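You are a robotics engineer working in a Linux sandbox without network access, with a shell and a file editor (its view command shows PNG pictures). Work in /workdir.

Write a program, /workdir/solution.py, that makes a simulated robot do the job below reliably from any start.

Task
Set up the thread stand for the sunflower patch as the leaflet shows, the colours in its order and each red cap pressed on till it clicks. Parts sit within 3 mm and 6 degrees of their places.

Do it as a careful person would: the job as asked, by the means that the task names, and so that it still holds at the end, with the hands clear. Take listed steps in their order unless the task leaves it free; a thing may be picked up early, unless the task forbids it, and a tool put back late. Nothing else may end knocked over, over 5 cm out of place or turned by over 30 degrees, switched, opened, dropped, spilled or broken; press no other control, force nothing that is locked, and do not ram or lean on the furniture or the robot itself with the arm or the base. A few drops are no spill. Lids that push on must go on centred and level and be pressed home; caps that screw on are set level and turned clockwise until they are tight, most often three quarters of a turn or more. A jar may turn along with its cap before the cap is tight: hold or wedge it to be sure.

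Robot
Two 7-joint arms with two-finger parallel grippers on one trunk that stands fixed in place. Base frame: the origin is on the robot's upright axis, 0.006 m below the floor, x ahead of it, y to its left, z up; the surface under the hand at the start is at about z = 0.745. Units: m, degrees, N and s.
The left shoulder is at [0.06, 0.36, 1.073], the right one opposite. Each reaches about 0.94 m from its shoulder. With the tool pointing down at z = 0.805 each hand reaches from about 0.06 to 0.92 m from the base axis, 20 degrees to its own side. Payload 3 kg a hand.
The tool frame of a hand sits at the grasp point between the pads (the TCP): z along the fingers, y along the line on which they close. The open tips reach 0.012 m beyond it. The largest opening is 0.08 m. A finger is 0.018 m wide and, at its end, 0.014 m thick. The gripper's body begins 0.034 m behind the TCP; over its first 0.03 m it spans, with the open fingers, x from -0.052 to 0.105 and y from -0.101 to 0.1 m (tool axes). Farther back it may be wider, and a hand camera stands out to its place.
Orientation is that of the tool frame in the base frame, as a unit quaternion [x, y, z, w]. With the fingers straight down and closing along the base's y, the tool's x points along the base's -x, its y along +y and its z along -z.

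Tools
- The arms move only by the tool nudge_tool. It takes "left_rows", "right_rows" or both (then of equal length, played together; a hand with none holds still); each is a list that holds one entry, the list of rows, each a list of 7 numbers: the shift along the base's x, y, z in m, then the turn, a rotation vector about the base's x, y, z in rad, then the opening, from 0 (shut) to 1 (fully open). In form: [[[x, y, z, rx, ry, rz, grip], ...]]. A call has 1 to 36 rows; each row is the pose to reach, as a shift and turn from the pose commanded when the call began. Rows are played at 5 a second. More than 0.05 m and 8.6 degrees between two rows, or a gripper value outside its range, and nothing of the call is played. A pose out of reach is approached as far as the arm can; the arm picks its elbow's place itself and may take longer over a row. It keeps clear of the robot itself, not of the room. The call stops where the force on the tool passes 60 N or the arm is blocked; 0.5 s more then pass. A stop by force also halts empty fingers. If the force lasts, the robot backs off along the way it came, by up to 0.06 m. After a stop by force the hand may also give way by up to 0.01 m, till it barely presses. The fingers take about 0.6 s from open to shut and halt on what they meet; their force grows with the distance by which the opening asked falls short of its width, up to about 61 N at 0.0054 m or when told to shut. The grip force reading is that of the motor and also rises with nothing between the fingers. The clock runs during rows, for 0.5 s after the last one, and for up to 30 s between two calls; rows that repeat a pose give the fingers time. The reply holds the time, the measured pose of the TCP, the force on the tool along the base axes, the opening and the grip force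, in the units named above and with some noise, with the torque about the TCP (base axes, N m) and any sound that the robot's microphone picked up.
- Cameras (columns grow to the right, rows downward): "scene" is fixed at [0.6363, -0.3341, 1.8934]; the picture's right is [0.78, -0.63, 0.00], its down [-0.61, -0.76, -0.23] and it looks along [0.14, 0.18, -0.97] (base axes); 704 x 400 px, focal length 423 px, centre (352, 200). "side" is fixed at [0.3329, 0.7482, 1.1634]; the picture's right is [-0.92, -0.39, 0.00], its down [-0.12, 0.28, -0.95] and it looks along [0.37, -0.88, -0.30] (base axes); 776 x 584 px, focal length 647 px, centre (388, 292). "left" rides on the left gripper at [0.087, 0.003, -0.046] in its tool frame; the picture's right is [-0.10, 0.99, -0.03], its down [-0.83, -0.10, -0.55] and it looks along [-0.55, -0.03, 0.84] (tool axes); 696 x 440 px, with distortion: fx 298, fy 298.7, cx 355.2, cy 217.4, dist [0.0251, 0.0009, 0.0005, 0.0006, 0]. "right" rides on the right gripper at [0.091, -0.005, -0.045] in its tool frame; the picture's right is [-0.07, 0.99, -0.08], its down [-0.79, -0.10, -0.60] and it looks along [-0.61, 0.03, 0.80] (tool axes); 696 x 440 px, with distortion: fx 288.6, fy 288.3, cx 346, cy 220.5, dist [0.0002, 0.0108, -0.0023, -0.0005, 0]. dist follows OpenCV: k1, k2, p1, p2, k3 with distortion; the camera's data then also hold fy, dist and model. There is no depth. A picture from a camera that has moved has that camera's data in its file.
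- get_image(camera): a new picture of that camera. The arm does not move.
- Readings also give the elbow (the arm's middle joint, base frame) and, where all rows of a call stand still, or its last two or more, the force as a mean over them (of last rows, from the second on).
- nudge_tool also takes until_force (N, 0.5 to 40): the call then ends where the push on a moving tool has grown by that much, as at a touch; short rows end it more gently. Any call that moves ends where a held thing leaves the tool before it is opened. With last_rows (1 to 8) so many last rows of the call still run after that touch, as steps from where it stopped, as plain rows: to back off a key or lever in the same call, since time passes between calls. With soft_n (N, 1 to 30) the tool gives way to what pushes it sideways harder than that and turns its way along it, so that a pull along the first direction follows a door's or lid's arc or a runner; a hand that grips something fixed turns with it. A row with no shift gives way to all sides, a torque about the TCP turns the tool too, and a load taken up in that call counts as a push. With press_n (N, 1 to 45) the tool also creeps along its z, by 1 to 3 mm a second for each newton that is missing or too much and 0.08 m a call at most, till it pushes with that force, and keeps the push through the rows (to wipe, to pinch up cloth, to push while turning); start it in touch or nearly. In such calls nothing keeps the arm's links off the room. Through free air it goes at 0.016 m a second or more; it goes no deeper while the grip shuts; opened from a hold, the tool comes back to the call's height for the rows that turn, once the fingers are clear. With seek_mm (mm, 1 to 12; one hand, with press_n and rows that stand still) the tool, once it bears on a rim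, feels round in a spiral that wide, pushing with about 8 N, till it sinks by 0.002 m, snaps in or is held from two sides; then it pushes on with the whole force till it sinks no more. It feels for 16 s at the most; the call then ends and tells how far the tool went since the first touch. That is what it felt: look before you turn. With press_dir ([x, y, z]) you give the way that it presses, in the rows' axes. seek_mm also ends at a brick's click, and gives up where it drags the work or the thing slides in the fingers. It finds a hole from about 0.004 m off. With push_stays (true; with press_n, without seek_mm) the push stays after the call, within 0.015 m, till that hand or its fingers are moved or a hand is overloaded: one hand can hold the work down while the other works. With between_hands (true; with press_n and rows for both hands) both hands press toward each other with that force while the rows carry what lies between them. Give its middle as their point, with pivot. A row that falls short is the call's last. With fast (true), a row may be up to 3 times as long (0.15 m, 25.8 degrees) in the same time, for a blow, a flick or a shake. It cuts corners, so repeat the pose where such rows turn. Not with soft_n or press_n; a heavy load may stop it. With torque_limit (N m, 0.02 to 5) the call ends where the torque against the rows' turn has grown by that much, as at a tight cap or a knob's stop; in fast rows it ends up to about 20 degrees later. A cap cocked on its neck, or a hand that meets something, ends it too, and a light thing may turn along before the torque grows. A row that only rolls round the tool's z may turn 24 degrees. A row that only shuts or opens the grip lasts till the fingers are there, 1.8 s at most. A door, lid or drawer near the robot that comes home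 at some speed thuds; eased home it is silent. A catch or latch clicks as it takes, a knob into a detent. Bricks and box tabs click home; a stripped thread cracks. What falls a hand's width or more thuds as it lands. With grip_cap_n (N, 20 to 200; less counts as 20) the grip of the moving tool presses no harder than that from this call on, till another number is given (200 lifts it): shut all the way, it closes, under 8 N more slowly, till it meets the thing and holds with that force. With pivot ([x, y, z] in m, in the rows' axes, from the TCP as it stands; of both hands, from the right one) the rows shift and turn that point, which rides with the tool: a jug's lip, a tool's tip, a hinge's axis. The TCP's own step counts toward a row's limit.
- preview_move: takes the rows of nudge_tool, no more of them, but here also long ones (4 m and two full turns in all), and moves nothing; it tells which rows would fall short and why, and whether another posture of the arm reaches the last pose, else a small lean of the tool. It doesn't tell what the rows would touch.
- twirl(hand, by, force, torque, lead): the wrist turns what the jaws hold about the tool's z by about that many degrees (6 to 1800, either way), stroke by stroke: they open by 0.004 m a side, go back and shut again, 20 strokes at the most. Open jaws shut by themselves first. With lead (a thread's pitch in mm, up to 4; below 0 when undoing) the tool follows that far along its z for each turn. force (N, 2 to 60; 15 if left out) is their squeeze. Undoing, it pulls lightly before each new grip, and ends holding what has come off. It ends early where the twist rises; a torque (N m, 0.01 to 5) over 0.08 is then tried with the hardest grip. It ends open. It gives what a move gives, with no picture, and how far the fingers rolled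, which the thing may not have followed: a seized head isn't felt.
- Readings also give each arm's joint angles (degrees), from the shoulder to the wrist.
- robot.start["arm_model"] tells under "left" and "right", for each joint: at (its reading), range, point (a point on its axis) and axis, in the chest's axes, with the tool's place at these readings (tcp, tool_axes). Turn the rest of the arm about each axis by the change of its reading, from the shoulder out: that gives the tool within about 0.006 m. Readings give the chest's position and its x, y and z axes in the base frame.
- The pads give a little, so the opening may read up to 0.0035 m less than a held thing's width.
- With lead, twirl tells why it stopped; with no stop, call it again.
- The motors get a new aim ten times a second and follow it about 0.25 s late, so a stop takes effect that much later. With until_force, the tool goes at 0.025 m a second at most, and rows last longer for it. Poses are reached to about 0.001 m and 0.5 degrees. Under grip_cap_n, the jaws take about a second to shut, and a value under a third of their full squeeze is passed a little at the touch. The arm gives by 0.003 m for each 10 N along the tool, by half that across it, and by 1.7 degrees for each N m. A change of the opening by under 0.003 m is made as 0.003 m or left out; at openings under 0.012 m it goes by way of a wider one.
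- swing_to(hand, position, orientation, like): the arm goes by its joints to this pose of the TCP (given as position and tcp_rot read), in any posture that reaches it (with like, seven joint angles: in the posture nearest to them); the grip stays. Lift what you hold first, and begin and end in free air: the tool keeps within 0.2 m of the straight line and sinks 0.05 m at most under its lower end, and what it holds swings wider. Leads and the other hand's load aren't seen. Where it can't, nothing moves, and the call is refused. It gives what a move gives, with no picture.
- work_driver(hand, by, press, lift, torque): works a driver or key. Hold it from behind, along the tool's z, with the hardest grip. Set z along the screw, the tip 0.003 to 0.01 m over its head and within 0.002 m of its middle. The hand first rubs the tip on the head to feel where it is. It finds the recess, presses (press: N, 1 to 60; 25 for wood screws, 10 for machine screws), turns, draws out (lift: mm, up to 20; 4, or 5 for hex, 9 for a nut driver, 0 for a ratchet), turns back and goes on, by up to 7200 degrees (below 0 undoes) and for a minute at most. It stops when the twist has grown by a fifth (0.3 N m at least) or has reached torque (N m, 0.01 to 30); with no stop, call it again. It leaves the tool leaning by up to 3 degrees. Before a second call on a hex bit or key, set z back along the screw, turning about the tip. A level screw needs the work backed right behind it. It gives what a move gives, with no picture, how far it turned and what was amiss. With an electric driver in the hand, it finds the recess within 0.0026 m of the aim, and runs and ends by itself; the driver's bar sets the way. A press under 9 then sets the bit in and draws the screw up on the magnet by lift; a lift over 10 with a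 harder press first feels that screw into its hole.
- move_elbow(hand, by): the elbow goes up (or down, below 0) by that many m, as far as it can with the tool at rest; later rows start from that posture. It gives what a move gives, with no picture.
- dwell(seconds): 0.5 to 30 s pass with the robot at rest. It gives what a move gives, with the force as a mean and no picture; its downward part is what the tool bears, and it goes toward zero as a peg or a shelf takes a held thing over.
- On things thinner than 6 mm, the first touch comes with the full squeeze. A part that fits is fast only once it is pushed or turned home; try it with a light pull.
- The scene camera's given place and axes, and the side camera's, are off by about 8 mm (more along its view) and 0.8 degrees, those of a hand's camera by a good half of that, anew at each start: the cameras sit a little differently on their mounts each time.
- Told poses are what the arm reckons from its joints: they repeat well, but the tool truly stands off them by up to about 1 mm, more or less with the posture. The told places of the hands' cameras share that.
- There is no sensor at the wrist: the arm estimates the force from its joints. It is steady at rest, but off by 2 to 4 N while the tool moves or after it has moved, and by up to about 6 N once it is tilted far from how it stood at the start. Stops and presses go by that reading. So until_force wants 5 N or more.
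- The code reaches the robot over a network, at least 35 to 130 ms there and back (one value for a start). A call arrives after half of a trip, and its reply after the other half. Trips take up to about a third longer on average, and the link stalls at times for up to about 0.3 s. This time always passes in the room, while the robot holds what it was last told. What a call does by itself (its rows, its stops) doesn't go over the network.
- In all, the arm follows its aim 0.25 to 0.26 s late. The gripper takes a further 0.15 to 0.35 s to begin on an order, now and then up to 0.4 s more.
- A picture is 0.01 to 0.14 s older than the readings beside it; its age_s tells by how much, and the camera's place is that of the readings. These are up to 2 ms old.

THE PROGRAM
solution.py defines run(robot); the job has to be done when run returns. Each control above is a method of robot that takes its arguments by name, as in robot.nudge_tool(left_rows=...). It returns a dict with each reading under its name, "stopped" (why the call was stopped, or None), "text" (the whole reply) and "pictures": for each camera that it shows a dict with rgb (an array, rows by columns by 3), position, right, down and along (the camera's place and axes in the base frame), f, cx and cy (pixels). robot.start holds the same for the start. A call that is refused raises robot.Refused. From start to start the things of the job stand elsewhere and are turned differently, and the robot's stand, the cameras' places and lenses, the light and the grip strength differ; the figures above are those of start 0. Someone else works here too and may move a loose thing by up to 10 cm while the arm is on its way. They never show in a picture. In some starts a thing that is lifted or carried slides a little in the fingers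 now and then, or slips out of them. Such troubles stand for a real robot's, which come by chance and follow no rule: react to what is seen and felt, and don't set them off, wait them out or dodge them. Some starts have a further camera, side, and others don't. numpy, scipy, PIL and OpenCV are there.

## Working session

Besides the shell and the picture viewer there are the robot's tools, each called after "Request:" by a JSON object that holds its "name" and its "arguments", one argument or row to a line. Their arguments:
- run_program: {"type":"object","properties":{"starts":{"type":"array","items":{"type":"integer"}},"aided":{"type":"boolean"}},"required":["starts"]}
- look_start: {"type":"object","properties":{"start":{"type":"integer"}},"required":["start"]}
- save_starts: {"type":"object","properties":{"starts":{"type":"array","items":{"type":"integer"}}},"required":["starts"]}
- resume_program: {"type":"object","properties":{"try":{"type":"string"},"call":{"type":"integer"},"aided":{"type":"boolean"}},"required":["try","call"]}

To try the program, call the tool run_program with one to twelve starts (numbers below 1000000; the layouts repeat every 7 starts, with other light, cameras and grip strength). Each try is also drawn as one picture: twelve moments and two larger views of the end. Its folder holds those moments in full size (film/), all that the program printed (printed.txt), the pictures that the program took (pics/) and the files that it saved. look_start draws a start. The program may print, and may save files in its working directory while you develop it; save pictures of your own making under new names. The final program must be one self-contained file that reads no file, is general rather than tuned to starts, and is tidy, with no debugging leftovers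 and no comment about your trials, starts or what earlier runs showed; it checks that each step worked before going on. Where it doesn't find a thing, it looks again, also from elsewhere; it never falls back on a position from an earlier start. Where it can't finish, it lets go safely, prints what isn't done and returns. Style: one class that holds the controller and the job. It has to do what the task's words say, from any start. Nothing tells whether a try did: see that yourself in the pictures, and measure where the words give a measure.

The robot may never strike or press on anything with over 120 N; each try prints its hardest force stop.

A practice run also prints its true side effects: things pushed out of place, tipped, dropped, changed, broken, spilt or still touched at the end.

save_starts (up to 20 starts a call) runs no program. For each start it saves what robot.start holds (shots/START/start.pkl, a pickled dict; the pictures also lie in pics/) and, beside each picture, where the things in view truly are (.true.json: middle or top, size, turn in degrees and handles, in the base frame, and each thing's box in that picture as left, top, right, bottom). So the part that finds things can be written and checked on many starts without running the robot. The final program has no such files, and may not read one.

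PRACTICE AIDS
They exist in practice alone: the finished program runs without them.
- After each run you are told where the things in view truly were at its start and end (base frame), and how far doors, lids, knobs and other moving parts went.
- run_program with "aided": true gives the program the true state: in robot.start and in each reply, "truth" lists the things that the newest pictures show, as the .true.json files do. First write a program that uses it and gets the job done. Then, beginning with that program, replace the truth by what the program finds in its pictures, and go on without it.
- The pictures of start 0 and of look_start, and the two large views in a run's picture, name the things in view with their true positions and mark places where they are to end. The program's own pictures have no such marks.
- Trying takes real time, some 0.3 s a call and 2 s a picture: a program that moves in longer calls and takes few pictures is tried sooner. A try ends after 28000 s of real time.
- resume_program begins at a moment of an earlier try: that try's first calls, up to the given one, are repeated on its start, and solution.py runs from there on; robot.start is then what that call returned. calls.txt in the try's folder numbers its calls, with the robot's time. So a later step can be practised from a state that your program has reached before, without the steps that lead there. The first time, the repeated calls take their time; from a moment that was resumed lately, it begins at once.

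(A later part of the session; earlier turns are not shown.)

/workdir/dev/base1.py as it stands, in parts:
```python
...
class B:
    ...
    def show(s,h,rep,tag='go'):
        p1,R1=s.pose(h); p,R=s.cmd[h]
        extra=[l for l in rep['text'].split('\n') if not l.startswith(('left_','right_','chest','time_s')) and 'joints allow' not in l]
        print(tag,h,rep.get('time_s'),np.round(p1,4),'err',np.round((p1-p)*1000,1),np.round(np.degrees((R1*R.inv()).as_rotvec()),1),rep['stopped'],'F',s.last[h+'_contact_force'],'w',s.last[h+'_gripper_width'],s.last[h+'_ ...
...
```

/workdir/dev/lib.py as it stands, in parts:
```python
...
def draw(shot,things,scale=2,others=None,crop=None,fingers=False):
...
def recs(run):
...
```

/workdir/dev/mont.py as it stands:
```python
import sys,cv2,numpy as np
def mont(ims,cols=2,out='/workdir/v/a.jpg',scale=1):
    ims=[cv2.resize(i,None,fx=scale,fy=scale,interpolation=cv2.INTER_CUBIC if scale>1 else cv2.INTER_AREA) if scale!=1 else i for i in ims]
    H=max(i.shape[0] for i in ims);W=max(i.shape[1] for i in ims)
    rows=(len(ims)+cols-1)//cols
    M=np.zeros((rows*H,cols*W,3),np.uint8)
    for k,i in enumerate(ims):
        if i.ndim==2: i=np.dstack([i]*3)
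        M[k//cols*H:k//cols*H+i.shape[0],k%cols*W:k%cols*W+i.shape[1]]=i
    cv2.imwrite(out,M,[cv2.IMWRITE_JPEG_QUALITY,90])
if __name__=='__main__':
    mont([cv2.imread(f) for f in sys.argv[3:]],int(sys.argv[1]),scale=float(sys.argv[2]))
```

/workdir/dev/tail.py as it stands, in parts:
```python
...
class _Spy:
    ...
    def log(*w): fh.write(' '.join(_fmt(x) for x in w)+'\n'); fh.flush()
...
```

Request:
{"name": "run_program", "arguments": {
  "starts": [20,21,22,23,24,25,26,27,28,29,30,31]
}}

```text
start 20: the program ran to its end; ended at 619 s after 262 calls; force stops 0; side effects: none; picture: runs/014_start20/film.png
truly, at the start (base frame, m): thread stand base middle [0.757, -0.036, 0.797], turned -105.0 degrees; reel seat middle [0.578, -0.272, 0.754], turned -94.0 degrees; yellow embroidery reel middle [0.937, 0.215, 0.778], turned -133.0 degrees; reel seat middle [0.569, -0.397, 0.754], turned -87.0 degrees; blue embroidery reel middle [0.849, 0.136, 0.778], turned -90.0 degrees; reel seat middle [0.688, -0.28, 0.754], turned -98.0 degrees; brown embroidery reel middle [0.617, 0.24, 0.778], turned -93.0 degrees; reel seat middle [0.636, -0.403, 0.754], turned -86.0 degrees; green embroidery reel middle [0.76, 0.216, 0.778], turned -117.0 degrees; guide mast middle [0.857, -0.256, 0.831], turned -146.0 degrees; guide mast middle [0.862, -0.313, 0.831], turned -177.0 degrees; thread guide bar middle [0.588, -0.081, 0.755], turned -99.0 degrees; reel cap middle [0.682, -0.21, 0.755], turned -121.0 degrees; reel cap middle [0.736, -0.215, 0.755], turned -143.0 degrees; reel cap middle [0.751, -0.36, 0.755], turned -130.0 degrees; reel cap middle [0.861, -0.38, 0.755], turned -93.0 degrees
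truly, at the end (base frame, m): thread stand base middle [0.756, -0.036, 0.797], turned -105.0 degrees; reel seat middle [0.759, 0.052, 0.771], turned -82.0 degrees; yellow embroidery reel middle [0.758, 0.053, 0.806], turned -161.0 degrees; reel seat middle [0.729, -0.057, 0.771], turned -54.0 degrees; blue embroidery reel middle [0.744, -0.002, 0.806], turned -66.0 degrees; reel seat middle [0.744, -0.003, 0.771], turned -81.0 degrees; brown embroidery reel middle [0.729, -0.058, 0.806], turned -61.0 degrees; reel seat middle [0.713, -0.113, 0.771], turned -39.0 degrees; green embroidery reel middle [0.714, -0.113, 0.806], turned -102.0 degrees; guide mast middle [0.813, 0.04, 0.84], turned -119.0 degrees; guide mast middle [0.766, -0.129, 0.84], turned -162.0 degrees; thread guide bar middle [0.789, -0.044, 0.905], turned -105.0 degrees; reel cap middle [0.759, 0.053, 0.842], turned -120.0 degrees; reel cap middle [0.744, -0.003, 0.842], turned -67.0 degrees; reel cap middle [0.729, -0.058, 0.842], turned -130.0 degrees; reel cap middle [0.713, -0.113, 0.842], turned -142.0 degrees
The thread stand is set up: yellow, blue, brown, green

start 21: the program ran to its end; ended at 598 s after 262 calls; force stops 0; side effects: none; picture: runs/014_start21/film.png
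truly, at the start (base frame, m): thread stand base middle [0.8, -0.06, 0.794], turned -123.0 degrees; reel seat middle [0.691, -0.264, 0.751], turned -146.0 degrees; brown embroidery reel middle [0.704, 0.26, 0.775], turned -133.0 degrees; reel seat middle [0.525, -0.393, 0.751], turned -112.0 degrees; yellow embroidery reel middle [0.897, 0.197, 0.775], turned -112.0 degrees; reel seat middle [0.585, -0.316, 0.751], turned -66.0 degrees; green embroidery reel middle [0.627, 0.025, 0.775], turned -105.0 degrees; reel seat middle [0.647, -0.368, 0.751], turned -87.0 degrees; blue embroidery reel middle [0.828, 0.132, 0.775], turned -98.0 degrees; guide mast middle [0.897, -0.375, 0.828], turned 45.0 degrees; guide mast middle [0.85, -0.408, 0.828], turned -57.0 degrees; thread guide bar middle [0.606, -0.115, 0.752], turned -125.0 degrees; reel cap middle [0.797, -0.26, 0.752], turned -107.0 degrees; reel cap middle [0.773, -0.302, 0.752], turned -133.0 degrees; reel cap middle [0.733, -0.396, 0.752], turned -104.0 degrees; reel cap middle [0.729, -0.488, 0.752], turned -87.0 degrees
truly, at the end (base frame, m): thread stand base middle [0.8, -0.06, 0.794], turned -123.0 degrees; reel seat middle [0.83, 0.024, 0.768], turned -113.0 degrees; brown embroidery reel middle [0.83, 0.023, 0.803], turned -166.0 degrees; reel seat middle [0.767, -0.073, 0.768], turned -53.0 degrees; yellow embroidery reel middle [0.798, -0.024, 0.803], turned -112.0 degrees; reel seat middle [0.799, -0.025, 0.768], turned -25.0 degrees; green embroidery reel middle [0.768, -0.072, 0.803], turned -72.0 degrees; reel seat middle [0.736, -0.121, 0.768], turned -24.0 degrees; blue embroidery reel middle [0.737, -0.121, 0.803], turned -57.0 degrees; guide mast middle [0.877, -0.004, 0.837],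 turned 110.0 degrees; guide mast middle [0.782, -0.153, 0.837], turned -37.0 degrees; thread guide bar middle [0.83, -0.079, 0.903], turned -123.0 degrees; reel cap middle [0.829, 0.024, 0.84], turned -96.0 degrees; reel cap middle [0.798, -0.024, 0.839], turned -112.0 degrees; reel cap middle [0.767, -0.073, 0.839], turned -111.0 degrees; reel cap middle [0.736, -0.121, 0.839], turned -92.0 degrees
The thread stand is set up: brown, yellow, green, blue

start 22: the program ran to its end; ended at 708 s after 302 calls; force stops 0; side effects: none; picture: runs/014_start22/film.png
truly, at the start (base frame, m): thread stand base middle [0.768, 0.183, 0.78], turned -90.0 degrees; reel seat middle [0.584, 0.03, 0.736], turned -120.0 degrees; brown embroidery reel middle [0.716, 0.482, 0.761], turned -110.0 degrees; reel seat middle [0.626, -0.179, 0.736], turned -88.0 degrees; yellow embroidery reel middle [0.829, 0.418, 0.761], turned -65.0 degrees; reel seat middle [0.625, -0.058, 0.736], turned -65.0 degrees; green embroidery reel middle [0.594, 0.378, 0.761], turned -111.0 degrees; reel seat middle [0.72, -0.228, 0.736], turned -108.0 degrees; blue embroidery reel middle [0.717, 0.367, 0.761], turned -78.0 degrees; guide mast middle [0.856, -0.101, 0.814], turned 22.0 degrees; guide mast middle [0.876, -0.156, 0.814], turned 102.0 degrees; thread guide bar middle [0.59, 0.205, 0.737], turned -85.0 degrees; reel cap middle [0.737, -0.048, 0.737], turned -125.0 degrees; reel cap middle [0.742, 0.005, 0.737], turned -75.0 degrees; reel cap middle [0.796, -0.058, 0.737], turned -36.0 degrees; reel cap middle [0.785, -0.192, 0.737], turned -71.0 degrees
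truly, at the end (base frame, m): thread stand base middle [0.768, 0.183, 0.78], turned -90.0 degrees; reel seat middle [0.746, 0.269, 0.754], turned -130.0 degrees; brown embroidery reel middle [0.746, 0.27, 0.789], turned -158.0 degrees; reel seat middle [0.747, 0.153, 0.754], turned -63.0 degrees; yellow embroidery reel middle [0.746, 0.211, 0.789], turned -43.0 degrees; reel seat middle [0.746, 0.211, 0.754], turned -51.0 degrees; green embroidery reel middle [0.747, 0.153, 0.789], turned -83.0 degrees; reel seat middle [0.747, 0.095, 0.754], turned -82.0 degrees; blue embroidery reel middle [0.747, 0.095, 0.789], turned -98.0 degrees; guide mast middle [0.803, 0.272, 0.824], turned 44.0 degrees; guide mast middle [0.803, 0.093, 0.824], turned 133.0 degrees; thread guide bar middle [0.803, 0.183, 0.89], turned -90.0 degrees; reel cap middle [0.747, 0.211, 0.826], turned -130.0 degrees; reel cap middle [0.746, 0.27, 0.826], turned -120.0 degrees; reel cap middle [0.747, 0.153, 0.826], turned -33.0 degrees; reel cap middle [0.747, 0.095, 0.826], turned -60.0 degrees
The thread stand is set up: brown, yellow, green, blue

start 23: the program ran to its end; ended at 590 s after 264 calls; force stops 0; side effects: none; picture: runs/014_start23/film.png
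truly, at the start (base frame, m): thread stand base middle [0.782, -0.091, 0.787], turned -131.0 degrees; reel seat middle [0.56, -0.301, 0.743], turned -121.0 degrees; green embroidery reel middle [0.735, 0.117, 0.768], turned -63.0 degrees; reel seat middle [0.585, -0.384, 0.743], turned -112.0 degrees; brown embroidery reel middle [0.784, 0.249, 0.768], turned -90.0 degrees; reel seat middle [0.687, -0.334, 0.743], turned -87.0 degrees; blue embroidery reel middle [0.878, 0.091, 0.768], turned -92.0 degrees; reel seat middle [0.651, -0.442, 0.743], turned -101.0 degrees; yellow embroidery reel middle [0.924, 0.198, 0.768], turned -88.0 degrees; guide mast middle [0.848, -0.41, 0.822], turned 52.0 degrees; guide mast middle [0.848, -0.469, 0.822], turned 9.0 degrees; thread guide bar middle [0.624, -0.133, 0.744], turned -122.0 degrees; reel cap middle [0.839, -0.294, 0.744], turned -53.0 degrees; reel cap middle [0.76, -0.267, 0.744], turned -75.0 degrees; reel cap middle [0.634, -0.307, 0.744], turned -99.0 degrees; reel cap middle [0.715, -0.491, 0.744], turned -54.0 degrees
truly, at the end (base frame, m): thread stand base middle [0.782, -0.091, 0.787], turned -131.0 degrees; reel seat middle [0.824, -0.01, 0.761], turned -103.0 degrees; green embroidery reel middle [0.825, -0.01, 0.797], turned -95.0 degrees; reel seat middle [0.747, -0.1, 0.761], turned -51.0 degrees; brown embroidery reel middle [0.785, -0.054, 0.797], turned -95.0 degrees; reel seat middle [0.785, -0.054, 0.761], turned -56.0 degrees; blue embroidery reel middle [0.746, -0.1, 0.797], turned -108.0 degrees; reel seat middle [0.707, -0.144, 0.761], turned -58.0 degrees; yellow embroidery reel middle [0.708, -0.144, 0.797], turned -98.0 degrees; guide mast middle [0.869, -0.046, 0.832], turned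 91.0 degrees; guide mast middle [0.75, -0.183, 0.832], turned 38.0 degrees; thread guide bar middle [0.809, -0.115, 0.9], turned -131.0 degrees; reel cap middle [0.786, -0.055, 0.834], turned -77.0 degrees; reel cap middle [0.825, -0.01, 0.835], turned -18.0 degrees; reel cap middle [0.747, -0.099, 0.834], turned -102.0 degrees; reel cap middle [0.708, -0.144, 0.834], turned -57.0 degrees
The thread stand is set up: green, brown, blue, yellow

start 24: the program ran to its end; ended at 605 s after 262 calls; force stops 0; side effects: none; picture: runs/014_start24/film.png
truly, at the start (base frame, m): thread stand base middle [0.808, -0.103, 0.786], turned -73.0 degrees; reel seat middle [0.538, -0.237, 0.741], turned -120.0 degrees; brown embroidery reel middle [0.646, 0.163, 0.767], turned -115.0 degrees; reel seat middle [0.538, -0.351, 0.741], turned -104.0 degrees; yellow embroidery reel middle [0.785, 0.186, 0.767], turned -57.0 degrees; reel seat middle [0.621, -0.356, 0.741], turned -90.0 degrees; blue embroidery reel middle [0.702, 0.121, 0.767], turned -134.0 degrees; reel seat middle [0.584, -0.428, 0.741], turned -93.0 degrees; green embroidery reel middle [0.615, 0.069, 0.767], turned -86.0 degrees; guide mast middle [0.866, -0.357, 0.822], turned -177.0 degrees; guide mast middle [0.883, -0.415, 0.822], turned 35.0 degrees; thread guide bar middle [0.652, -0.134, 0.742], turned -104.0 degrees; reel cap middle [0.741, -0.314, 0.742], turned -135.0 degrees; reel cap middle [0.687, -0.37, 0.742], turned -91.0 degrees; reel cap middle [0.695, -0.43, 0.742], turned -115.0 degrees; reel cap middle [0.724, -0.524, 0.742], turned -51.0 degrees
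truly, at the end (base frame, m): thread stand base middle [0.808, -0.103, 0.786], turned -73.0 degrees; reel seat middle [0.761, -0.023, 0.759], turned -100.0 degrees; brown embroidery reel middle [0.761, -0.023, 0.796], turned -135.0 degrees; reel seat middle [0.777, -0.08, 0.759], turned -73.0 degrees; yellow embroidery reel middle [0.778, -0.08, 0.796], turned -113.0 degrees; reel seat middle [0.795, -0.138, 0.759], turned -27.0 degrees; blue embroidery reel middle [0.795, -0.137, 0.796], turned 169.0 degrees; reel seat middle [0.813, -0.195, 0.759], turned -51.0 degrees; green embroidery reel middle [0.813, -0.195, 0.796], turned -141.0 degrees; guide mast middle [0.815, -0.004, 0.832], turned -148.0 degrees; guide mast middle [0.869, -0.18, 0.832], turned 52.0 degrees; thread guide bar middle [0.842, -0.092, 0.9], turned -73.0 degrees; reel cap middle [0.761, -0.023, 0.834], turned -98.0 degrees; reel cap middle [0.778, -0.08, 0.834], turned -33.0 degrees; reel cap middle [0.795, -0.138, 0.834], turned -62.0 degrees; reel cap middle [0.813, -0.195, 0.834], turned -21.0 degrees
The thread stand is set up: brown, yellow, blue, green

start 25: the program ran to its end; ended at 591 s after 251 calls; force stops 0; side effects: none; picture: runs/014_start25/film.png
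truly, at the start (base frame, m): thread stand base middle [0.77, -0.036, 0.797], turned -87.0 degrees; reel seat middle [0.686, -0.215, 0.754], turned -117.0 degrees; yellow embroidery reel middle [0.867, 0.214, 0.778], turned -89.0 degrees; reel seat middle [0.579, -0.348, 0.754], turned -86.0 degrees; blue embroidery reel middle [0.677, 0.1, 0.778], turned -111.0 degrees; reel seat middle [0.614, -0.284, 0.754], turned -82.0 degrees; brown embroidery reel middle [0.787, 0.228, 0.778], turned -147.0 degrees; reel seat middle [0.643, -0.431, 0.754], turned -117.0 degrees; green embroidery reel middle [0.676, 0.202, 0.778], turned -115.0 degrees; guide mast middle [0.925, -0.332, 0.832], turned -145.0 degrees; guide mast middle [0.897, -0.382, 0.832], turned 105.0 degrees; thread guide bar middle [0.62, -0.091, 0.754], turned -79.0 degrees; reel cap middle [0.812, -0.262, 0.754], turned -136.0 degrees; reel cap middle [0.74, -0.255, 0.754], turned -67.0 degrees; reel cap middle [0.802, -0.407, 0.754], turned -120.0 degrees; reel cap middle [0.801, -0.469, 0.754], turned -90.0 degrees
truly, at the end (base frame, m): thread stand base middle [0.77, -0.036, 0.797], turned -87.0 degrees; reel seat middle [0.745, 0.05, 0.771], turned -99.0 degrees; yellow embroidery reel middle [0.745, 0.05, 0.806], turned -131.0 degrees; reel seat middle [0.749, -0.066, 0.771], turned -31.0 degrees; blue embroidery reel middle [0.747, -0.007, 0.806], turned -71.0 degrees; reel seat middle [0.747, -0.008, 0.771], turned -48.0 degrees; brown embroidery reel middle [0.75, -0.066, 0.806], turned -140.0 degrees; reel seat middle [0.753, -0.124, 0.771], turned -59.0 degrees; green embroidery reel middle [0.753, -0.124, 0.806], turned -157.0 degrees; guide mast middle [0.8, 0.055, 0.841], turned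 -102.0 degrees; guide mast middle [0.809, -0.123, 0.841], turned 119.0 degrees; thread guide bar middle [0.591, 0.003, 0.754], turned -78.0 degrees; reel cap middle [0.747, -0.008, 0.843], turned -133.0 degrees; reel cap middle [0.744, 0.05, 0.843], turned -70.0 degrees; reel cap middle [0.75, -0.066, 0.843], turned -89.0 degrees; reel cap middle [0.752, -0.124, 0.843], turned -55.0 degrees
Stopped: a bar could not be brought into its place
Not done: the steps for bar

start 26: the program ran to its end; ended at 635 s after 278 calls; force stops 0; side effects: none; picture: runs/014_start26/film.png
truly, at the start (base frame, m): thread stand base middle [0.775, -0.109, 0.779], turned -103.0 degrees; reel seat middle [0.559, -0.302, 0.737], turned -107.0 degrees; brown embroidery reel middle [0.7, 0.214, 0.761], turned -75.0 degrees; reel seat middle [0.551, -0.415, 0.737], turned -101.0 degrees; yellow embroidery reel middle [0.826, 0.227, 0.761], turned -105.0 degrees; reel seat middle [0.633, -0.295, 0.737], turned -86.0 degrees; green embroidery reel middle [0.608, 0.067, 0.761], turned -75.0 degrees; reel seat middle [0.651, -0.402, 0.737], turned -109.0 degrees; blue embroidery reel middle [0.771, 0.077, 0.761], turned -74.0 degrees; guide mast middle [0.835, -0.383, 0.812], turned -90.0 degrees; guide mast middle [0.815, -0.436, 0.812], turned 15.0 degrees; thread guide bar middle [0.591, -0.126, 0.738], turned -101.0 degrees; reel cap middle [0.718, -0.282, 0.738], turned -73.0 degrees; reel cap middle [0.717, -0.338, 0.738], turned -77.0 degrees; reel cap middle [0.725, -0.41, 0.738], turned -127.0 degrees; reel cap middle [0.725, -0.502, 0.738], turned -122.0 degrees
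truly, at the end (base frame, m): thread stand base middle [0.775, -0.109, 0.779], turned -103.0 degrees; reel seat middle [0.762, -0.077, 0.754], turned -88.0 degrees; brown embroidery reel middle [0.775, -0.022, 0.788], turned -107.0 degrees; reel seat middle [0.736, -0.186, 0.754], turned -35.0 degrees; yellow embroidery reel middle [0.761, -0.077, 0.788], turned -144.0 degrees; reel seat middle [0.775, -0.022, 0.754], turned -58.0 degrees; green embroidery reel middle [0.749, -0.132, 0.788], turned -158.0 degrees; reel seat middle [0.749, -0.131, 0.754], turned -86.0 degrees; blue embroidery reel middle [0.736, -0.186, 0.788], turned -42.0 degrees; guide mast middle [0.828, -0.032, 0.822], turned -33.0 degrees; guide mast middle [0.788, -0.201, 0.822], turned 41.0 degrees; thread guide bar middle [0.808, -0.117, 0.886], turned -104.0 degrees; reel cap middle [0.775, -0.022, 0.824], turned -97.0 degrees; reel cap middle [0.762, -0.077, 0.824], turned -67.0 degrees; reel cap middle [0.749, -0.131, 0.824], turned -92.0 degrees; reel cap middle [0.736, -0.186, 0.824], turned -105.0 degrees
The thread stand is set up: brown, yellow, green, blue

start 27: the program ran to its end; ended at 827 s after 337 calls; force stops 0; side effects: none; picture: runs/014_start27/film.png
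truly, at the start (base frame, m): thread stand base middle [0.757, -0.036, 0.797], turned -105.0 degrees; reel seat middle [0.578, -0.272, 0.754], turned -94.0 degrees; yellow embroidery reel middle [0.937, 0.215, 0.778], turned -133.0 degrees; reel seat middle [0.569, -0.397, 0.754], turned -87.0 degrees; blue embroidery reel middle [0.849, 0.136, 0.778], turned -90.0 degrees; reel seat middle [0.688, -0.28, 0.754], turned -98.0 degrees; brown embroidery reel middle [0.617, 0.24, 0.778], turned -93.0 degrees; reel seat middle [0.636, -0.403, 0.754], turned -86.0 degrees; green embroidery reel middle [0.76, 0.216, 0.778], turned -117.0 degrees; guide mast middle [0.857, -0.256, 0.831], turned -146.0 degrees; guide mast middle [0.862, -0.313, 0.831], turned -177.0 degrees; thread guide bar middle [0.588, -0.081, 0.755], turned -99.0 degrees; reel cap middle [0.682, -0.21, 0.755], turned -121.0 degrees; reel cap middle [0.736, -0.215, 0.755], turned -143.0 degrees; reel cap middle [0.751, -0.36, 0.755], turned -130.0 degrees; reel cap middle [0.861, -0.38, 0.755], turned -93.0 degrees
truly, at the end (base frame, m): thread stand base middle [0.757, -0.036, 0.797], turned -105.0 degrees; reel seat middle [0.759, 0.052, 0.771], turned -83.0 degrees; yellow embroidery reel middle [0.758, 0.053, 0.806], turned -161.0 degrees; reel seat middle [0.729, -0.058, 0.771], turned -57.0 degrees; blue embroidery reel middle [0.744, -0.002, 0.806], turned -53.0 degrees; reel seat middle [0.744, -0.003, 0.771], turned -52.0 degrees; brown embroidery reel middle [0.729, -0.057, 0.806], turned -62.0 degrees; reel seat middle [0.714, -0.113, 0.771], turned -42.0 degrees; green embroidery reel middle [0.714, -0.112, 0.806], turned -106.0 degrees; guide mast middle [0.813, 0.04, 0.84],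 turned -86.0 degrees; guide mast middle [0.862, -0.313, 0.831], turned -177.0 degrees; thread guide bar middle [0.588, -0.081, 0.755], turned -99.0 degrees; reel cap middle [0.759, 0.053, 0.842], turned -119.0 degrees; reel cap middle [0.744, -0.003, 0.842], turned -91.0 degrees; reel cap middle [0.729, -0.058, 0.842], turned -127.0 degrees; reel cap middle [0.714, -0.113, 0.842], turned -141.0 degrees
Stopped: a mast was lost and not found again
Not done: the steps for mast, bar

start 28: the program ran to its end; ended at 748 s after 338 calls; force stops 0; side effects: none; picture: runs/014_start28/film.png
truly, at the start (base frame, m): thread stand base middle [0.8, -0.06, 0.794], turned -123.0 degrees; reel seat middle [0.691, -0.264, 0.751], turned -146.0 degrees; brown embroidery reel middle [0.704, 0.26, 0.775], turned -133.0 degrees; reel seat middle [0.525, -0.393, 0.751], turned -112.0 degrees; yellow embroidery reel middle [0.897, 0.197, 0.775], turned -112.0 degrees; reel seat middle [0.585, -0.316, 0.751], turned -66.0 degrees; green embroidery reel middle [0.627, 0.025, 0.775], turned -105.0 degrees; reel seat middle [0.647, -0.369, 0.751], turned -87.0 degrees; blue embroidery reel middle [0.828, 0.132, 0.775], turned -98.0 degrees; guide mast middle [0.897, -0.375, 0.828], turned 45.0 degrees; guide mast middle [0.849, -0.408, 0.828], turned -57.0 degrees; thread guide bar middle [0.606, -0.115, 0.752], turned -126.0 degrees; reel cap middle [0.797, -0.26, 0.752], turned -107.0 degrees; reel cap middle [0.773, -0.302, 0.752], turned -133.0 degrees; reel cap middle [0.733, -0.396, 0.752], turned -105.0 degrees; reel cap middle [0.729, -0.488, 0.752], turned -87.0 degrees
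truly, at the end (base frame, m): thread stand base middle [0.801, -0.06, 0.794], turned -123.0 degrees; reel seat middle [0.83, 0.025, 0.768], turned -109.0 degrees; brown embroidery reel middle [0.83, 0.024, 0.803], turned -169.0 degrees; reel seat middle [0.736, -0.121, 0.768], turned -53.0 degrees; yellow embroidery reel middle [0.799, -0.024, 0.803], turned -106.0 degrees; reel seat middle [0.799, -0.024, 0.768], turned -29.0 degrees; green embroidery reel middle [0.768, -0.072, 0.803], turned -79.0 degrees; reel seat middle [0.768, -0.072, 0.768], turned -47.0 degrees; blue embroidery reel middle [0.736, -0.121, 0.803], turned -66.0 degrees; guide mast middle [0.877, -0.005, 0.837], turned 111.0 degrees; guide mast middle [0.782, -0.153, 0.837], turned -38.0 degrees; thread guide bar middle [0.658, 0.004, 0.752], turned -159.0 degrees; reel cap middle [0.83, 0.024, 0.839], turned -24.0 degrees; reel cap middle [0.799, -0.024, 0.839], turned -151.0 degrees; reel cap middle [0.767, -0.073, 0.839], turned -110.0 degrees; reel cap middle [0.736, -0.121, 0.839], turned -89.0 degrees
Stopped: a stand was lost and not found again
Not done: the steps for bar

start 29: the program ran to its end; ended at 642 s after 274 calls; force stops 0; side effects: none; picture: runs/014_start29/film.png
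truly, at the start (base frame, m): thread stand base middle [0.768, 0.183, 0.78], turned -90.0 degrees; reel seat middle [0.584, 0.03, 0.736], turned -120.0 degrees; brown embroidery reel middle [0.716, 0.482, 0.761], turned -110.0 degrees; reel seat middle [0.626, -0.179, 0.736], turned -88.0 degrees; yellow embroidery reel middle [0.829, 0.418, 0.761], turned -65.0 degrees; reel seat middle [0.625, -0.058, 0.736], turned -65.0 degrees; green embroidery reel middle [0.594, 0.378, 0.761], turned -111.0 degrees; reel seat middle [0.72, -0.228, 0.736], turned -108.0 degrees; blue embroidery reel middle [0.717, 0.367, 0.761], turned -78.0 degrees; guide mast middle [0.856, -0.101, 0.814], turned 22.0 degrees; guide mast middle [0.876, -0.156, 0.814], turned 102.0 degrees; thread guide bar middle [0.59, 0.205, 0.737], turned -85.0 degrees; reel cap middle [0.737, -0.048, 0.737], turned -125.0 degrees; reel cap middle [0.742, 0.005, 0.737], turned -75.0 degrees; reel cap middle [0.796, -0.058, 0.737], turned -36.0 degrees; reel cap middle [0.785, -0.192, 0.737], turned -71.0 degrees
truly, at the end (base frame, m): thread stand base middle [0.768, 0.183, 0.78], turned -90.0 degrees; reel seat middle [0.747, 0.27, 0.754], turned -135.0 degrees; brown embroidery reel middle [0.747, 0.27, 0.789], turned -168.0 degrees; reel seat middle [0.747, 0.155, 0.754], turned -63.0 degrees; yellow embroidery reel middle [0.747, 0.212, 0.789], turned -41.0 degrees; reel seat middle [0.747, 0.213, 0.754], turned -49.0 degrees; green embroidery reel middle [0.748, 0.154, 0.789], turned -86.0 degrees; reel seat middle [0.747, 0.096, 0.754], turned -81.0 degrees; blue embroidery reel middle [0.747, 0.096, 0.789], turned -32.0 degrees; guide mast middle [0.803, 0.272, 0.824], turned 44.0 degrees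; guide mast middle [0.803, 0.094, 0.824], turned 125.0 degrees; thread guide bar middle [0.803, 0.183, 0.89], turned -90.0 degrees; reel cap middle [0.747, 0.212, 0.826], turned -132.0 degrees; reel cap middle [0.747, 0.27, 0.826], turned -120.0 degrees; reel cap middle [0.747, 0.154, 0.826], turned -38.0 degrees; reel cap middle [0.747, 0.096, 0.826], turned -63.0 degrees
The thread stand is set up: brown, yellow, green, blue

start 30: the program ran to its end; ended at 759 s after 322 calls; force stops 0; side effects: none; picture: runs/014_start30/film.png
truly, at the start (base frame, m): thread stand base middle [0.782, -0.092, 0.787], turned -131.0 degrees; reel seat middle [0.56, -0.301, 0.743], turned -121.0 degrees; green embroidery reel middle [0.735, 0.116, 0.768], turned -63.0 degrees; reel seat middle [0.585, -0.384, 0.743], turned -112.0 degrees; brown embroidery reel middle [0.784, 0.249, 0.768], turned -90.0 degrees; reel seat middle [0.687, -0.334, 0.743], turned -87.0 degrees; blue embroidery reel middle [0.879, 0.091, 0.768], turned -92.0 degrees; reel seat middle [0.651, -0.442, 0.743], turned -101.0 degrees; yellow embroidery reel middle [0.924, 0.198, 0.768], turned -88.0 degrees; guide mast middle [0.848, -0.41, 0.822], turned 52.0 degrees; guide mast middle [0.847, -0.47, 0.822], turned 9.0 degrees; thread guide bar middle [0.624, -0.133, 0.744], turned -122.0 degrees; reel cap middle [0.839, -0.294, 0.744], turned -53.0 degrees; reel cap middle [0.76, -0.267, 0.744], turned -75.0 degrees; reel cap middle [0.634, -0.308, 0.744], turned -99.0 degrees; reel cap middle [0.715, -0.491, 0.744], turned -54.0 degrees
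truly, at the end (base frame, m): thread stand base middle [0.783, -0.09, 0.787], turned -131.0 degrees; reel seat middle [0.825, -0.009, 0.761], turned -101.0 degrees; green embroidery reel middle [0.826, -0.009, 0.797], turned -93.0 degrees; reel seat middle [0.748, -0.098, 0.761], turned -46.0 degrees; brown embroidery reel middle [0.787, -0.054, 0.797], turned -112.0 degrees; reel seat middle [0.786, -0.053, 0.761], turned -58.0 degrees; blue embroidery reel middle [0.748, -0.098, 0.797], turned -101.0 degrees; reel seat middle [0.708, -0.143, 0.761], turned -59.0 degrees; yellow embroidery reel middle [0.708, -0.142, 0.797], turned -99.0 degrees; guide mast middle [0.87, -0.045, 0.832], turned 90.0 degrees; guide mast middle [0.75, -0.182, 0.832], turned 37.0 degrees; thread guide bar middle [0.749, 0.124, 0.744], turned -160.0 degrees; reel cap middle [0.786, -0.054, 0.834], turned -32.0 degrees; reel cap middle [0.825, -0.009, 0.834], turned -10.0 degrees; reel cap middle [0.747, -0.098, 0.834], turned -50.0 degrees; reel cap middle [0.708, -0.143, 0.834], turned -61.0 degrees
Stopped: a stand was lost and not found again
Not done: the steps for bar

start 31: the program ran to its end; ended at 1095 s after 461 calls; force stops 0; side effects: none; picture: runs/014_start31/film.png
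truly, at the start (base frame, m): thread stand base middle [0.808, -0.103, 0.786], turned -73.0 degrees; reel seat middle [0.538, -0.237, 0.741], turned -120.0 degrees; brown embroidery reel middle [0.646, 0.163, 0.767], turned -115.0 degrees; reel seat middle [0.538, -0.351, 0.741], turned -104.0 degrees; yellow embroidery reel middle [0.785, 0.186, 0.767], turned -57.0 degrees; reel seat middle [0.621, -0.356, 0.741], turned -90.0 degrees; blue embroidery reel middle [0.702, 0.121, 0.767], turned -134.0 degrees; reel seat middle [0.584, -0.428, 0.741], turned -93.0 degrees; green embroidery reel middle [0.615, 0.069, 0.767], turned -86.0 degrees; guide mast middle [0.866, -0.357, 0.822], turned -177.0 degrees; guide mast middle [0.883, -0.415, 0.822], turned 35.0 degrees; thread guide bar middle [0.652, -0.134, 0.742], turned -104.0 degrees; reel cap middle [0.741, -0.314, 0.742], turned -135.0 degrees; reel cap middle [0.687, -0.37, 0.742], turned -91.0 degrees; reel cap middle [0.695, -0.43, 0.742], turned -115.0 degrees; reel cap middle [0.724, -0.524, 0.742], turned -51.0 degrees
truly, at the end (base frame, m): thread stand base middle [0.808, -0.103, 0.786], turned -73.0 degrees; reel seat middle [0.76, -0.023, 0.759], turned -97.0 degrees; brown embroidery reel middle [0.761, -0.024, 0.796], turned -71.0 degrees; reel seat middle [0.778, -0.08, 0.759], turned -36.0 degrees; yellow embroidery reel middle [0.778, -0.08, 0.796], turned -117.0 degrees; reel seat middle [0.796, -0.138, 0.759], turned -30.0 degrees; blue embroidery reel middle [0.796, -0.138, 0.796], turned 171.0 degrees; reel seat middle [0.813, -0.195, 0.759], turned -45.0 degrees; green embroidery reel middle [0.813, -0.195, 0.796], turned -140.0 degrees; guide mast middle [0.816, -0.005, 0.832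], turned -151.0 degrees; guide mast middle [0.869, -0.18, 0.832], turned 53.0 degrees; thread guide bar middle [0.842, -0.092, 0.9], turned -73.0 degrees; reel cap middle [0.813, -0.195, 0.834], turned 37.0 degrees; reel cap middle [0.761, -0.023, 0.834], turned -38.0 degrees; reel cap middle [0.778, -0.08, 0.834], turned -64.0 degrees; reel cap middle [0.795, -0.138, 0.834], turned 2.0 degrees
The thread stand is set up: brown, yellow, blue, green
```

```bash
cd /workdir && python3 dev/odd.py runs/014_*
```

```text
== 014_start20 #38 meas seat d1,-2,-0 s0.03/1.0 | #44 found again seat [ 0.687 -0.280 0.747] [ 0.676 -0.345 0.747] 0.000 | #243 placed mast d0,-0,4 s0.78/0.8 | #254 meas stand d-2,2,0 s1.00/0.1 | #261 meas stand d2,-2,0 s0.96/0.2
== 014_start21 #52 meas seat d-1,3,0 s0.02/1.0 | #58 found again seat [ 0.647 -0.368 0.744] [ 0.596 -0.437 0.744] 0.000 | #183 placed cap d0,-1,3 s1.00/1.0 | #201 placed cap d1,-0,4 s0.97/1.0
== 014_start22 #85 hold reel d-0,0,1 r-0,-0,-0 s0.08>0.08 | #90 placed reel d0,-0,2 s0.58/0.8 | #93 meas reel d-3,2,0 s0.03/1.0 | #99 found again reel [0.828 0.418 0.729] [0.814 0.501 0.729] 0.000 | #141 hold reel d0,0,0 r0,-0,0 s0.14>0.14 | #161 placed cap d0,-0,4 s1.00/1.0 | #182 placed cap d1,-0,4 s1.00/1.0 | #203 placed cap d1,-0,4 s1.00/1.0 | #224 placed cap d1,1,4 s1.00/1.0 | #235 plan mast r c0.5 h0 p35 STOP | #262 hold mast d2,0,-0 r-0,-0,0 s0.17>0.28 | #264 miss 21/21 | #265 sought -0.711 [ 5.168 -0.191] | #268 placed mast d0,0,1 s0.57/0.8 | #294 meas stand d-3,-0,0 s0.97/0.1 | #301 meas stand d3,-0,0 s0.89/0.2 | #301 placed bar d-0,0,-1 s0.59/0.4
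== 014_start23 #38 meas bar d3,3,0 s0.43/0.1 | #89 meas reel d1,-0,-0 s0.03/1.0 | #95 found again reel [0.784 0.249 0.737] [0.730 0.250 0.738 ] 0.000 | #117 hold reel d0,0,-0 r0,0,0 s0.12>0.12 | #132 miss 72/71 | #133 sought 0.415 [-0.764 -1.326] | #248 meas stand d2,-2,0 s0.90/0.2 | #248 placed mast d-0,-0,-0 s0.51/0.4
== 014_start24 #45 hold seat d0,-0,2 r-0,0,-0 s0.23>0.23 | #129 meas stand d3,0,0 s0.88/0.3 | #203 meas stand d3,1,0 s0.90/0.2 | #210 meas stand d-3,-1,0 s0.98/0.3 | #237 meas stand d4,1,0 s0.95/0.2 | #237 plan bar r c4.9 h-104 p10 | #244 meas stand d-3,1,-0 s0.82/0.1 | #255 miss 4/16
== 014_start25 #82 meas stand d-2,2,0 s0.84/0.8 | #126 meas stand d2,-3,0 s0.87/0.3 | #138 placed cap d1,0,4 s1.00/1.0 | #157 placed cap d0,0,4 s0.98/1.0 | #222 meas block d-2,1,0 s0.95/0.9 | #230 hold mast d2,-0,0 r-0,1,-0 s0.27>0.27 | #232 miss 21/21 | #233 sought -0.352 [ 2.482 -2.454 ] | #239 meas stand d4,3,0 s0.93/0.2 | #250 found again bar [ 0.619 -0.092 0.746] [ 0.716 -0.044 0.760] 90.000
== 014_start26 #102 meas reel d3,1,-0 s0.06/1.0 | #109 found again reel [0.607 0.067 0.732 ] [0.657 0.043 0.732 ] 0.000 | #149 meas stand d-2,1,-1 s0.93/0.3 | #232 hold mast d2,1,-0 r0,-0,0 s0.11>0.21 | #254 hold mast d3,-0,0 r0,1,0 s0.14>0.33 | #270 meas stand d-3,-0,0 s0.89/0.1
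== 014_start27 #137 placed cap d0,-0,4 s0.98/1.0 | #177 placed cap d1,-0,4 s1.00/1.0 | #198 placed cap d0,-0,4 s0.94/1.0 | #211 meas block d-2,-2,0 s1.00/0.8 | #221 miss 10/21 | #222 ['the right tool went since the first touch: [0.0007, -0.0018, -0.001]'] | #222 sought 9.678 [ 1.252 -1.259] | #231 miss 30/21 | #232 ['the right tool went since the first touch: [-0.0041, 0.003, -0.0011]'] | #232 sought 29.161 [-4.132 3.429] | #239 hold mast d-2,-0,-0 r0,-7,0 s0.13>0.18 | #245 hold mast d3,-1,0 r-0,8,-0 s0.12>0.21 | #253 miss 8/21 | #254 ['the right tool went since the first touch: [-0.0012, -0.0052, -0.0009]'] | #254 sought 6.999 [-0.866 -4.592] | #261 hold mast d1,0,-0 r0,1,0 s0.09>0.09 | #263 miss 28/21 | #264 ['the right tool went since the first touch: [-0.0057, 0.0014, -0.0007]'] | #264 sought 27.216 [-5.643 2.348] | #271 hold mast d3,2,-0 r0,0,0 s0.15>0.20 | #273 stopped in row 16 (right hand): the held thing left the tool; the comm..commanded pose is now the measured one'] | #274 miss 20/21 | #274 LOST mast [ 0.812 0.039 0.933 14.592 24.730 -0.496]
== 014_start28 #54 stopped in row 6 (right hand): the held thing left the tool; the comma..commanded pose is now the measured one'] | #55 LOST seat [ 0.647 -0.368 0.901 -37.669 28.152 -0.061 ] | #62 found again seat [ 0.647 -0.369 0.744] [ 0.653 -0.375 0.744] 0.000 | #111 hold reel d-0,-0,-0 r0,1,0 s0.12>0.12 | #335 laid down bar [ 0.645 -0.002 0.821 -159.852 -44.882 0.097] | #338 stopped in row 18 (right hand): the arm was blocked (forearm on someth..commanded pose is now the measured one']
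== 014_start29 #87 placed reel d0,-0,1 s0.54/0.6 | #89 meas reel d-3,2,0 s0.62/0.8 | #137 placed cap d1,-0,4 s1.00/1.0 | #157 placed cap d1,0,4 s0.98/1.0 | #177 placed cap d1,-0,4 s1.00/1.0 | #208 plan mast r c0.2 h0 p35 STOP | #252 miss 21/21 | #253 ['the right tool went since the first touch: [0.0001, 0.0006, -0.0007]'] | #253 sought -0.988 [0.068 0.290]
== 014_start30 #101 meas reel d-2,2,0 s0.56/0.2 | #148 meas block d-2,-0,-0 s0.47/0.7 | #196 placed cap d0,-0,4 s0.97/1.0 | #235 miss 13/22 | #236 ['the right tool went since the first touch: [-0.0004, 0.0004, -0.0009]'] | #236 sought 12.462 [0.011 0.757] | #245 miss 35/22 | #246 sought 12.855 [ 4.368 -0.586 ] | #319 laid down bar [ 0.716 0.110 0.769 -160.164 -44.296 -0.138 ]
== 014_start31 #42 meas seat d-4,0,0 s0.07/1.0 | #49 found again seat [ 0.538 -0.237 0.735] [ 0.553 -0.159 0.735] 0.000 | #157 stopped in row 11 (right hand): the held thing left the tool; the comm..commanded pose is now the measured one'] | #158 LOST cap [ 0.752 -0.214 0.892 -4.279 28.003 0.358] | #165 found again cap [ 0.752 -0.214 0.735] [ 0.705 -0.096 0.748] 180.000 | #226 meeting 4.391 [ 0.62 0. 0.935 -75. -60. 30. ] [ 0.612 0.019 0.939 123.638 -38.383 49.217] | #230 hold cap d-1,3,1 r0,-0,0 s0.34>0.34 | #240 miss 5/0 | #299 plan bar r c4.8 h-104 p10 | #311 ['right hand out of reach, approached as far as the arm can: row 8 (ro..arm; short by 0.003 m and 0.0 degrees)'] | #311 miss 23/16 | #312 ["right hand out of reach, approached as far as the arm can: row 1, 2,.. body; short by 0.0 m and 0.0 degrees)"] | #312 sought 19.858 [0.286 0.158] | #321 ['right hand out of reach, approached as far as the arm can: row 8 (ro..arm; short by 0.004 m and 0.0 degrees)'] | #321 miss 24/16 | #322 ["right hand out of reach, approached as far as the arm can: row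 1, 2,.. body; short by 0.0 m and 0.0 degrees)"] | #322 sought 20.918 [ 0.271 -0.194] | #331 ['right hand out of reach, approached as far as the arm can: row 6 (ro..arm; short by 0.003 m and 0.0 degrees)'] | #331 miss 31/16 | #340 ['right hand out of reach, approached as far as the arm can: row 7 (ro..arm; short by 0.006 m and 0.0 degrees)'] | #340 miss 29/16 | #349 ['right hand out of reach, approached as far as the arm can: row 7 (ro..arm; short by 0.004 m and 0.0 degrees)'] | #349 miss 28/16 | #361 plan bar r c4.7 h-90 p10 | #374 ['right hand out of reach, approached as far as the arm can: row 7 (ro..arm; short by 0.004 m and 0.0 degrees)'] | #374 miss 27/16 | #383 ['right hand out of reach, approached as far as the arm can: row 7 (ro..arm; short by 0.003 m and 0.0 degrees)'] | #383 miss 27/16 | #392 ['right hand out of reach, approached as far as the arm can: row 8 (ro..arm; short by 0.003 m and 0.0 degrees)'] | #392 miss 24/16 | #393 ["right hand out of reach, approached as far as the arm can: row 1, 3,.. body; short by 0.0 m and 0.0 degrees)"] | #393 sought 15.682 [ 0.221 -0.196] | ... | #432 meas stand d-1,3,-0 s0.97/0.2 | #437 ['right hand out of reach, approached as far as the arm can: row 7 (ro..arm; short by 0.004 m and 0.0 degrees)'] | #437 miss 27/16 | #446 miss 10/16 | #447 stopped in row 5 (right hand): the arm was blocked (arm near the other..commanded pose is now the measured one'] | #447 sought 1.425 [-1.926 3.630] | #449 stopped in row 1 (left hand): the arm was blocked (arm near the other ..commanded pose is now the measured one'] | #450 placed bar d-2,-0,-0 s0.34/0.5 | #458 found again bar [ 0.842 -0.092 0.892] [ 0.842 -0.091 0.892 ] 0.000 | #460 meas stand d2,1,1 s0.92/0.2
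```

```bash
cd /workdir && cat > dev/show.sh <<'E'
#!/bin/bash
# show.sh RUN lo hi [width]
awk -v lo=$2 -v hi=$3 '/^  #/{n=substr($1,2)+0} n>=lo && n<=hi' runs/$1/log.txt | sed 's/  */ /g; s/t=[0-9.]* //; s/nudge //' | cut -c1-${4:-200}
E
chmod +x dev/show.sh; dev/show.sh 014_start25 239 251 150; echo; dev/show.sh 014_start28 255 275 150
```

```text
 #239 look left
[47] measure stand [3.9818 2.5885 0.229 ] 0.9305 0.1957
[47] placed mast [-0.0978 0.3077 -0.1351] 0.0544 0.6735 0.7010
[47] placed mast [-0.0941 -0.1874 -0.49 ] 0.1772 0.7570 0.7320
[50] plan bar 0 right 2.0843 [ 0.6209 -0.0907 0.7633 -78.9892 30. 0. ] 
 #240 l n=22 d=[-216.6 496.6 48.5] -> [0.4492, 0.4797, 1.0463] F[-0.1, -0.8, 0.8] w0.0446/0.0 q[15, -30, -29, 150, -27, 53, -115] 
 #241 r n=14 d=[ 170.9 389.1 -223.1] -> [0.6202, -0.0906, 0.823] F[-1.6, 1.0, 1.4] w0.0274/0.1 q[4, 44, 33, 98, -55, 69, -35] 
 #242 look right
[50] measure bar [-1.0101 -1.9958 0.3185] 0.9143 0.8023
 #243 r n=14 d=[ -0.8 -2. -59.9] {'until_force': 9} -> [0.6203, -0.092, 0.7756] F[0.0, 0.8, 2.2] w0.0274/0.3 q[6, 49, 30, 96, -58, 66, -33] stopped in
 #244 r n=5 d=[ 0. 0. 60.] -> [0.6195, -0.0926, 0.8352] F[-0.2, 0.9, 1.2] w0.0274/0.1 q[4, 42, 33, 99, -54, 69, -36] 
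 #245 r n=14 d=[-101.8 -1.6 117.6] -> [0.518, -0.0945, 0.9524] F[-0.4, 0.1, 1.0] w0.0274/0.1 q[-13, 2, 40, 141, -75, 17, -82] 
 #246 look right
 #247 r n=25 d=[ 54.5 -77.6 4.7] -> [0.5727, -0.172, 0.9579] F[-1.1, 0.3, 1.4] w0.0274/0.0 q[-12, 5, 31, 134, 13, 30, -52] 
 #248 look right
 #249 r n=16 d=[-22.4 139.9 -0.2] -> [0.5502, -0.0319, 0.9578] F[0.3, -0.7, 0.7] w0.0274/0.1 q[18, 14, 18, 119, -27, 46, 95] 
 #250 look right
[57] candidate [ 0.7168 -0.0448 0.7604] 90.0000 0.3277
[57] found again bar [ 0.6199 -0.0927 0.7464] [ 0.7168 -0.0448 0.7604] 90.0000
 #251 r n=27 d=[-100.1 -447.9 89. ] -> [0.4502, -0.48, 1.0464] F[-0.2, 0.8, 1.4] w0.0274/0.1 q[2, -27, -16, 151, -19, 50, -121] 
cpu 58.1763

 #255 r n=7 d=[ 0. 0. 39.1] -> [0.8495, -0.4074, 0.9136] F[-0.3, -0.2, -1.8] w0.0113/34.6 q[-20, 45, 21, 85, -43, 29, -134] 
 #256 r n=16 d=[-67.1 255. 41.3] -> [0.7821, -0.152, 0.955] F[-0.1, 0.6, -0.3] w0.0113/34.8 q[-7, 36, 27, 95, -47, 31, -128] 
 #257 look right
[44] measure stand [ 0.0803 -0.1963 0.1692] 1.0000 0.2158
[44] own mast [ 0.2077 0.1221 -0.001 ] 0.7237
 #258 l n=16 d=[ 316.8 -435.7 -39. ] -> [0.7667, 0.0437, 1.0051] F[2.5, 0.1, -3.5] w0.044/0.1 q[20, 36, -4, 83, 56, 51, -95] 
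 #259 look left
 #260 look right
[44] hold mast [-0.0891 0.1334 0.0002] [-0.1134 -0.023 -0.0593] 0.2962 0.2962 0.7251
 #261 r n=1 d=[ 0.7 -0.6 -2.1] -> [0.7827, -0.1532, 0.9525] F[-0.5, 0.2, -1.4] w0.0113/35.1 q[-7, 36, 27, 95, -47, 31, -128] 
 #262 r n=25 d=[ 0.1 0. -70. ] {'until_force': 9} -> [0.7828, -0.1524, 0.884] F[-0.7, -0.4, 2.3] w0.0113/34.7 q[-3, 42, 22, 94, -53, 25, -123] 
[44] down 0.2023 of 21.0144 early 0.0000 [-0.3134 0.5458]
 #263 r n=2 d=[0. 0. 0.] -> [0.7829, -0.1528, 0.8829] F[-0.3, -0.6, -0.6] w0.0173/0.1 q[-3, 43, 21, 94, -53, 25, -123] 
 #264 r n=5 d=[ 0. 0. 50.] -> [0.7832, -0.1533, 0.9328] F[0.4, -0.2, -1.3] w0.0173/0.0 q[-6, 38, 25, 95, -49, 29, -127] 
 #265 look right
[44] placed mast [ 0.1276 -0.1279 2.1008] 0.1137 0.7798 0.8021
 #266 r n=15 d=[-333.1 -327.1 111.7] -> [0.4502, -0.4798, 1.044] F[1.6, -0.6, -1.6] w0.0173/0.1 q[-30, -27, 16, 151, 0, 47, -136] 
 #267 l n=12 d=[-45.8 -12.1 -27.8] -> [0.721, 0.0326, 0.9781] F[0.7, -0.2, -1.3] w0.044/0.1 q[48, 34, -27, 91, 26, 45, -29] 
 #268 look left
[44] measure stand [ 1.4767 -0.7385 0.2859] 0.9079 0.1845
[44] placed mast [-0.0876 -0.0111 -0.006 ] 0.1350 1.0000 0.3918
[44] placed mast [-0.1018 -0.0176 -0.0235] 0.5809 0.9500 0.4124
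[47] plan bar 0 right 2.7211 [ 0.6061 -0.1156 0.7601 -125.5484 -10. 0. ] 
 #269 l n=17 d=[-271. 447.9 66.9] -> [0.4499, 0.4804, 1.0449] F[1.2, 0.4, -1.8] w0.044/0.0 q[30, -35, -43, 149, -38, 57, -107] 
 #270 r n=14 d=[ 156. 364.4 -224.5] -> [0.6054, -0.1155, 0.8197] F[0.3, -1.1, 0.0] w0.0273/0.2 q[-2, 31, 24, 122, -18, 21, -19] 
 #271 look right
[47] measure bar [0.5452 0.7783 0.4134] 0.9900 0.7849
 #272 r n=13 d=[ 0.7 0.8 -59.9] {'until_force': 9} -> [0.6069, -0.1145, 0.7602] F[-0.7, -0.8, 0.0] w0.0273/0.0 q[2, 39, 18, 119, -21, 15, -17] 
 #273 r n=2 d=[0. 0. 0.] {'grip_cap_n': 200} -> [0.6069, -0.1145, 0.7603] F[-0.6, -0.7, 0.1] w0.0162/35.4 q[2, 39, 18, 119, -21, 15, -17] 
[47] gripped bar 16.2000 17.1936 [0.2785 0.3151 0.2275]
 #274 r n=4 d=[ 0. 0. 20.] -> [0.6066, -0.1154, 0.78] F[0.2, -0.1, -1.3] w0.0162/34.8 q[0, 37, 20, 120, -20, 17, -18] 
 #275 r n=13 d=[141.5 53.6 181.6] -> [0.7479, -0.0614, 0.9618] F[0.2, -1.1, -0.8] w0.0162/35.0 q[2, 40, 26, 82, -14, 52, -27] 
```

```bash
cd /workdir && grep '#243 ' runs/014_start25/log.txt; dev/show.sh 014_start28 276 284 150 | grep -v ' n='; dev/show.sh 014_start30 255 270 150 | grep -v ' n='; cat > dev/pics.py <<'E'
# pics.py kinds RUN:n,n ... : pictures with the believed outlines
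import sys; sys.path.insert(0,'dev')
from lib import *
ims=[]
for a in sys.argv[2:]:
    run,ns=a.split(':'); R=recs(run)
    for n in ns.split(','):
        r=[r for r in R if r.n==int(n)][0]; held=[x.held.thing for x in r.arms if x.held]
        T=[t for t in r.things if not any(t is h for h in held)]
        ims.append(draw(r.shot,[t for t in T if t.kind in sys.argv[1]],1,T))
mont(ims,2)
E
python3 dev/pics.py stand,bar 014_start25:242,246,248,250 014_start28:276,278
```

```text
  #243 nudge r t=562.7 n=14 d=[ -0.8  -2.  -59.9] {'until_force': 9} -> [0.6203, -0.092, 0.7756] F[0.0, 0.8, 2.2] w0.0274/0.3 q[6, 49, 30, 96, -58, 66, -33] stopped in row 14 (right hand): the force on the tool changed by as much as was asked; the commanded pose now lies on the row's line, as far along as the tool got ["stopped in row 14 (right hand): the force on the tool changed by as much as was asked; the commanded pose now lies on the row's line, as far along as the tool got"]
 #276 look right
[47] measure stand [0. 0. 0.] 0.0000 0.0000
 #278 look right
 #280 look right
 #282 look right
 #284 look right
 #255 look right
[44] measure bar [-0.2295 -0.8955 0.7333] 0.8618 0.9477
[44] gripped bar 17.5000 17.7833 [ 0.0911 -0.2181 0.1099]
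 #260 look right
[44] measure stand [0. 0. 0.] 0.0000 0.0000
 #262 look right
 #264 look right
 #266 look right
 #268 look right
 #270 look right
```

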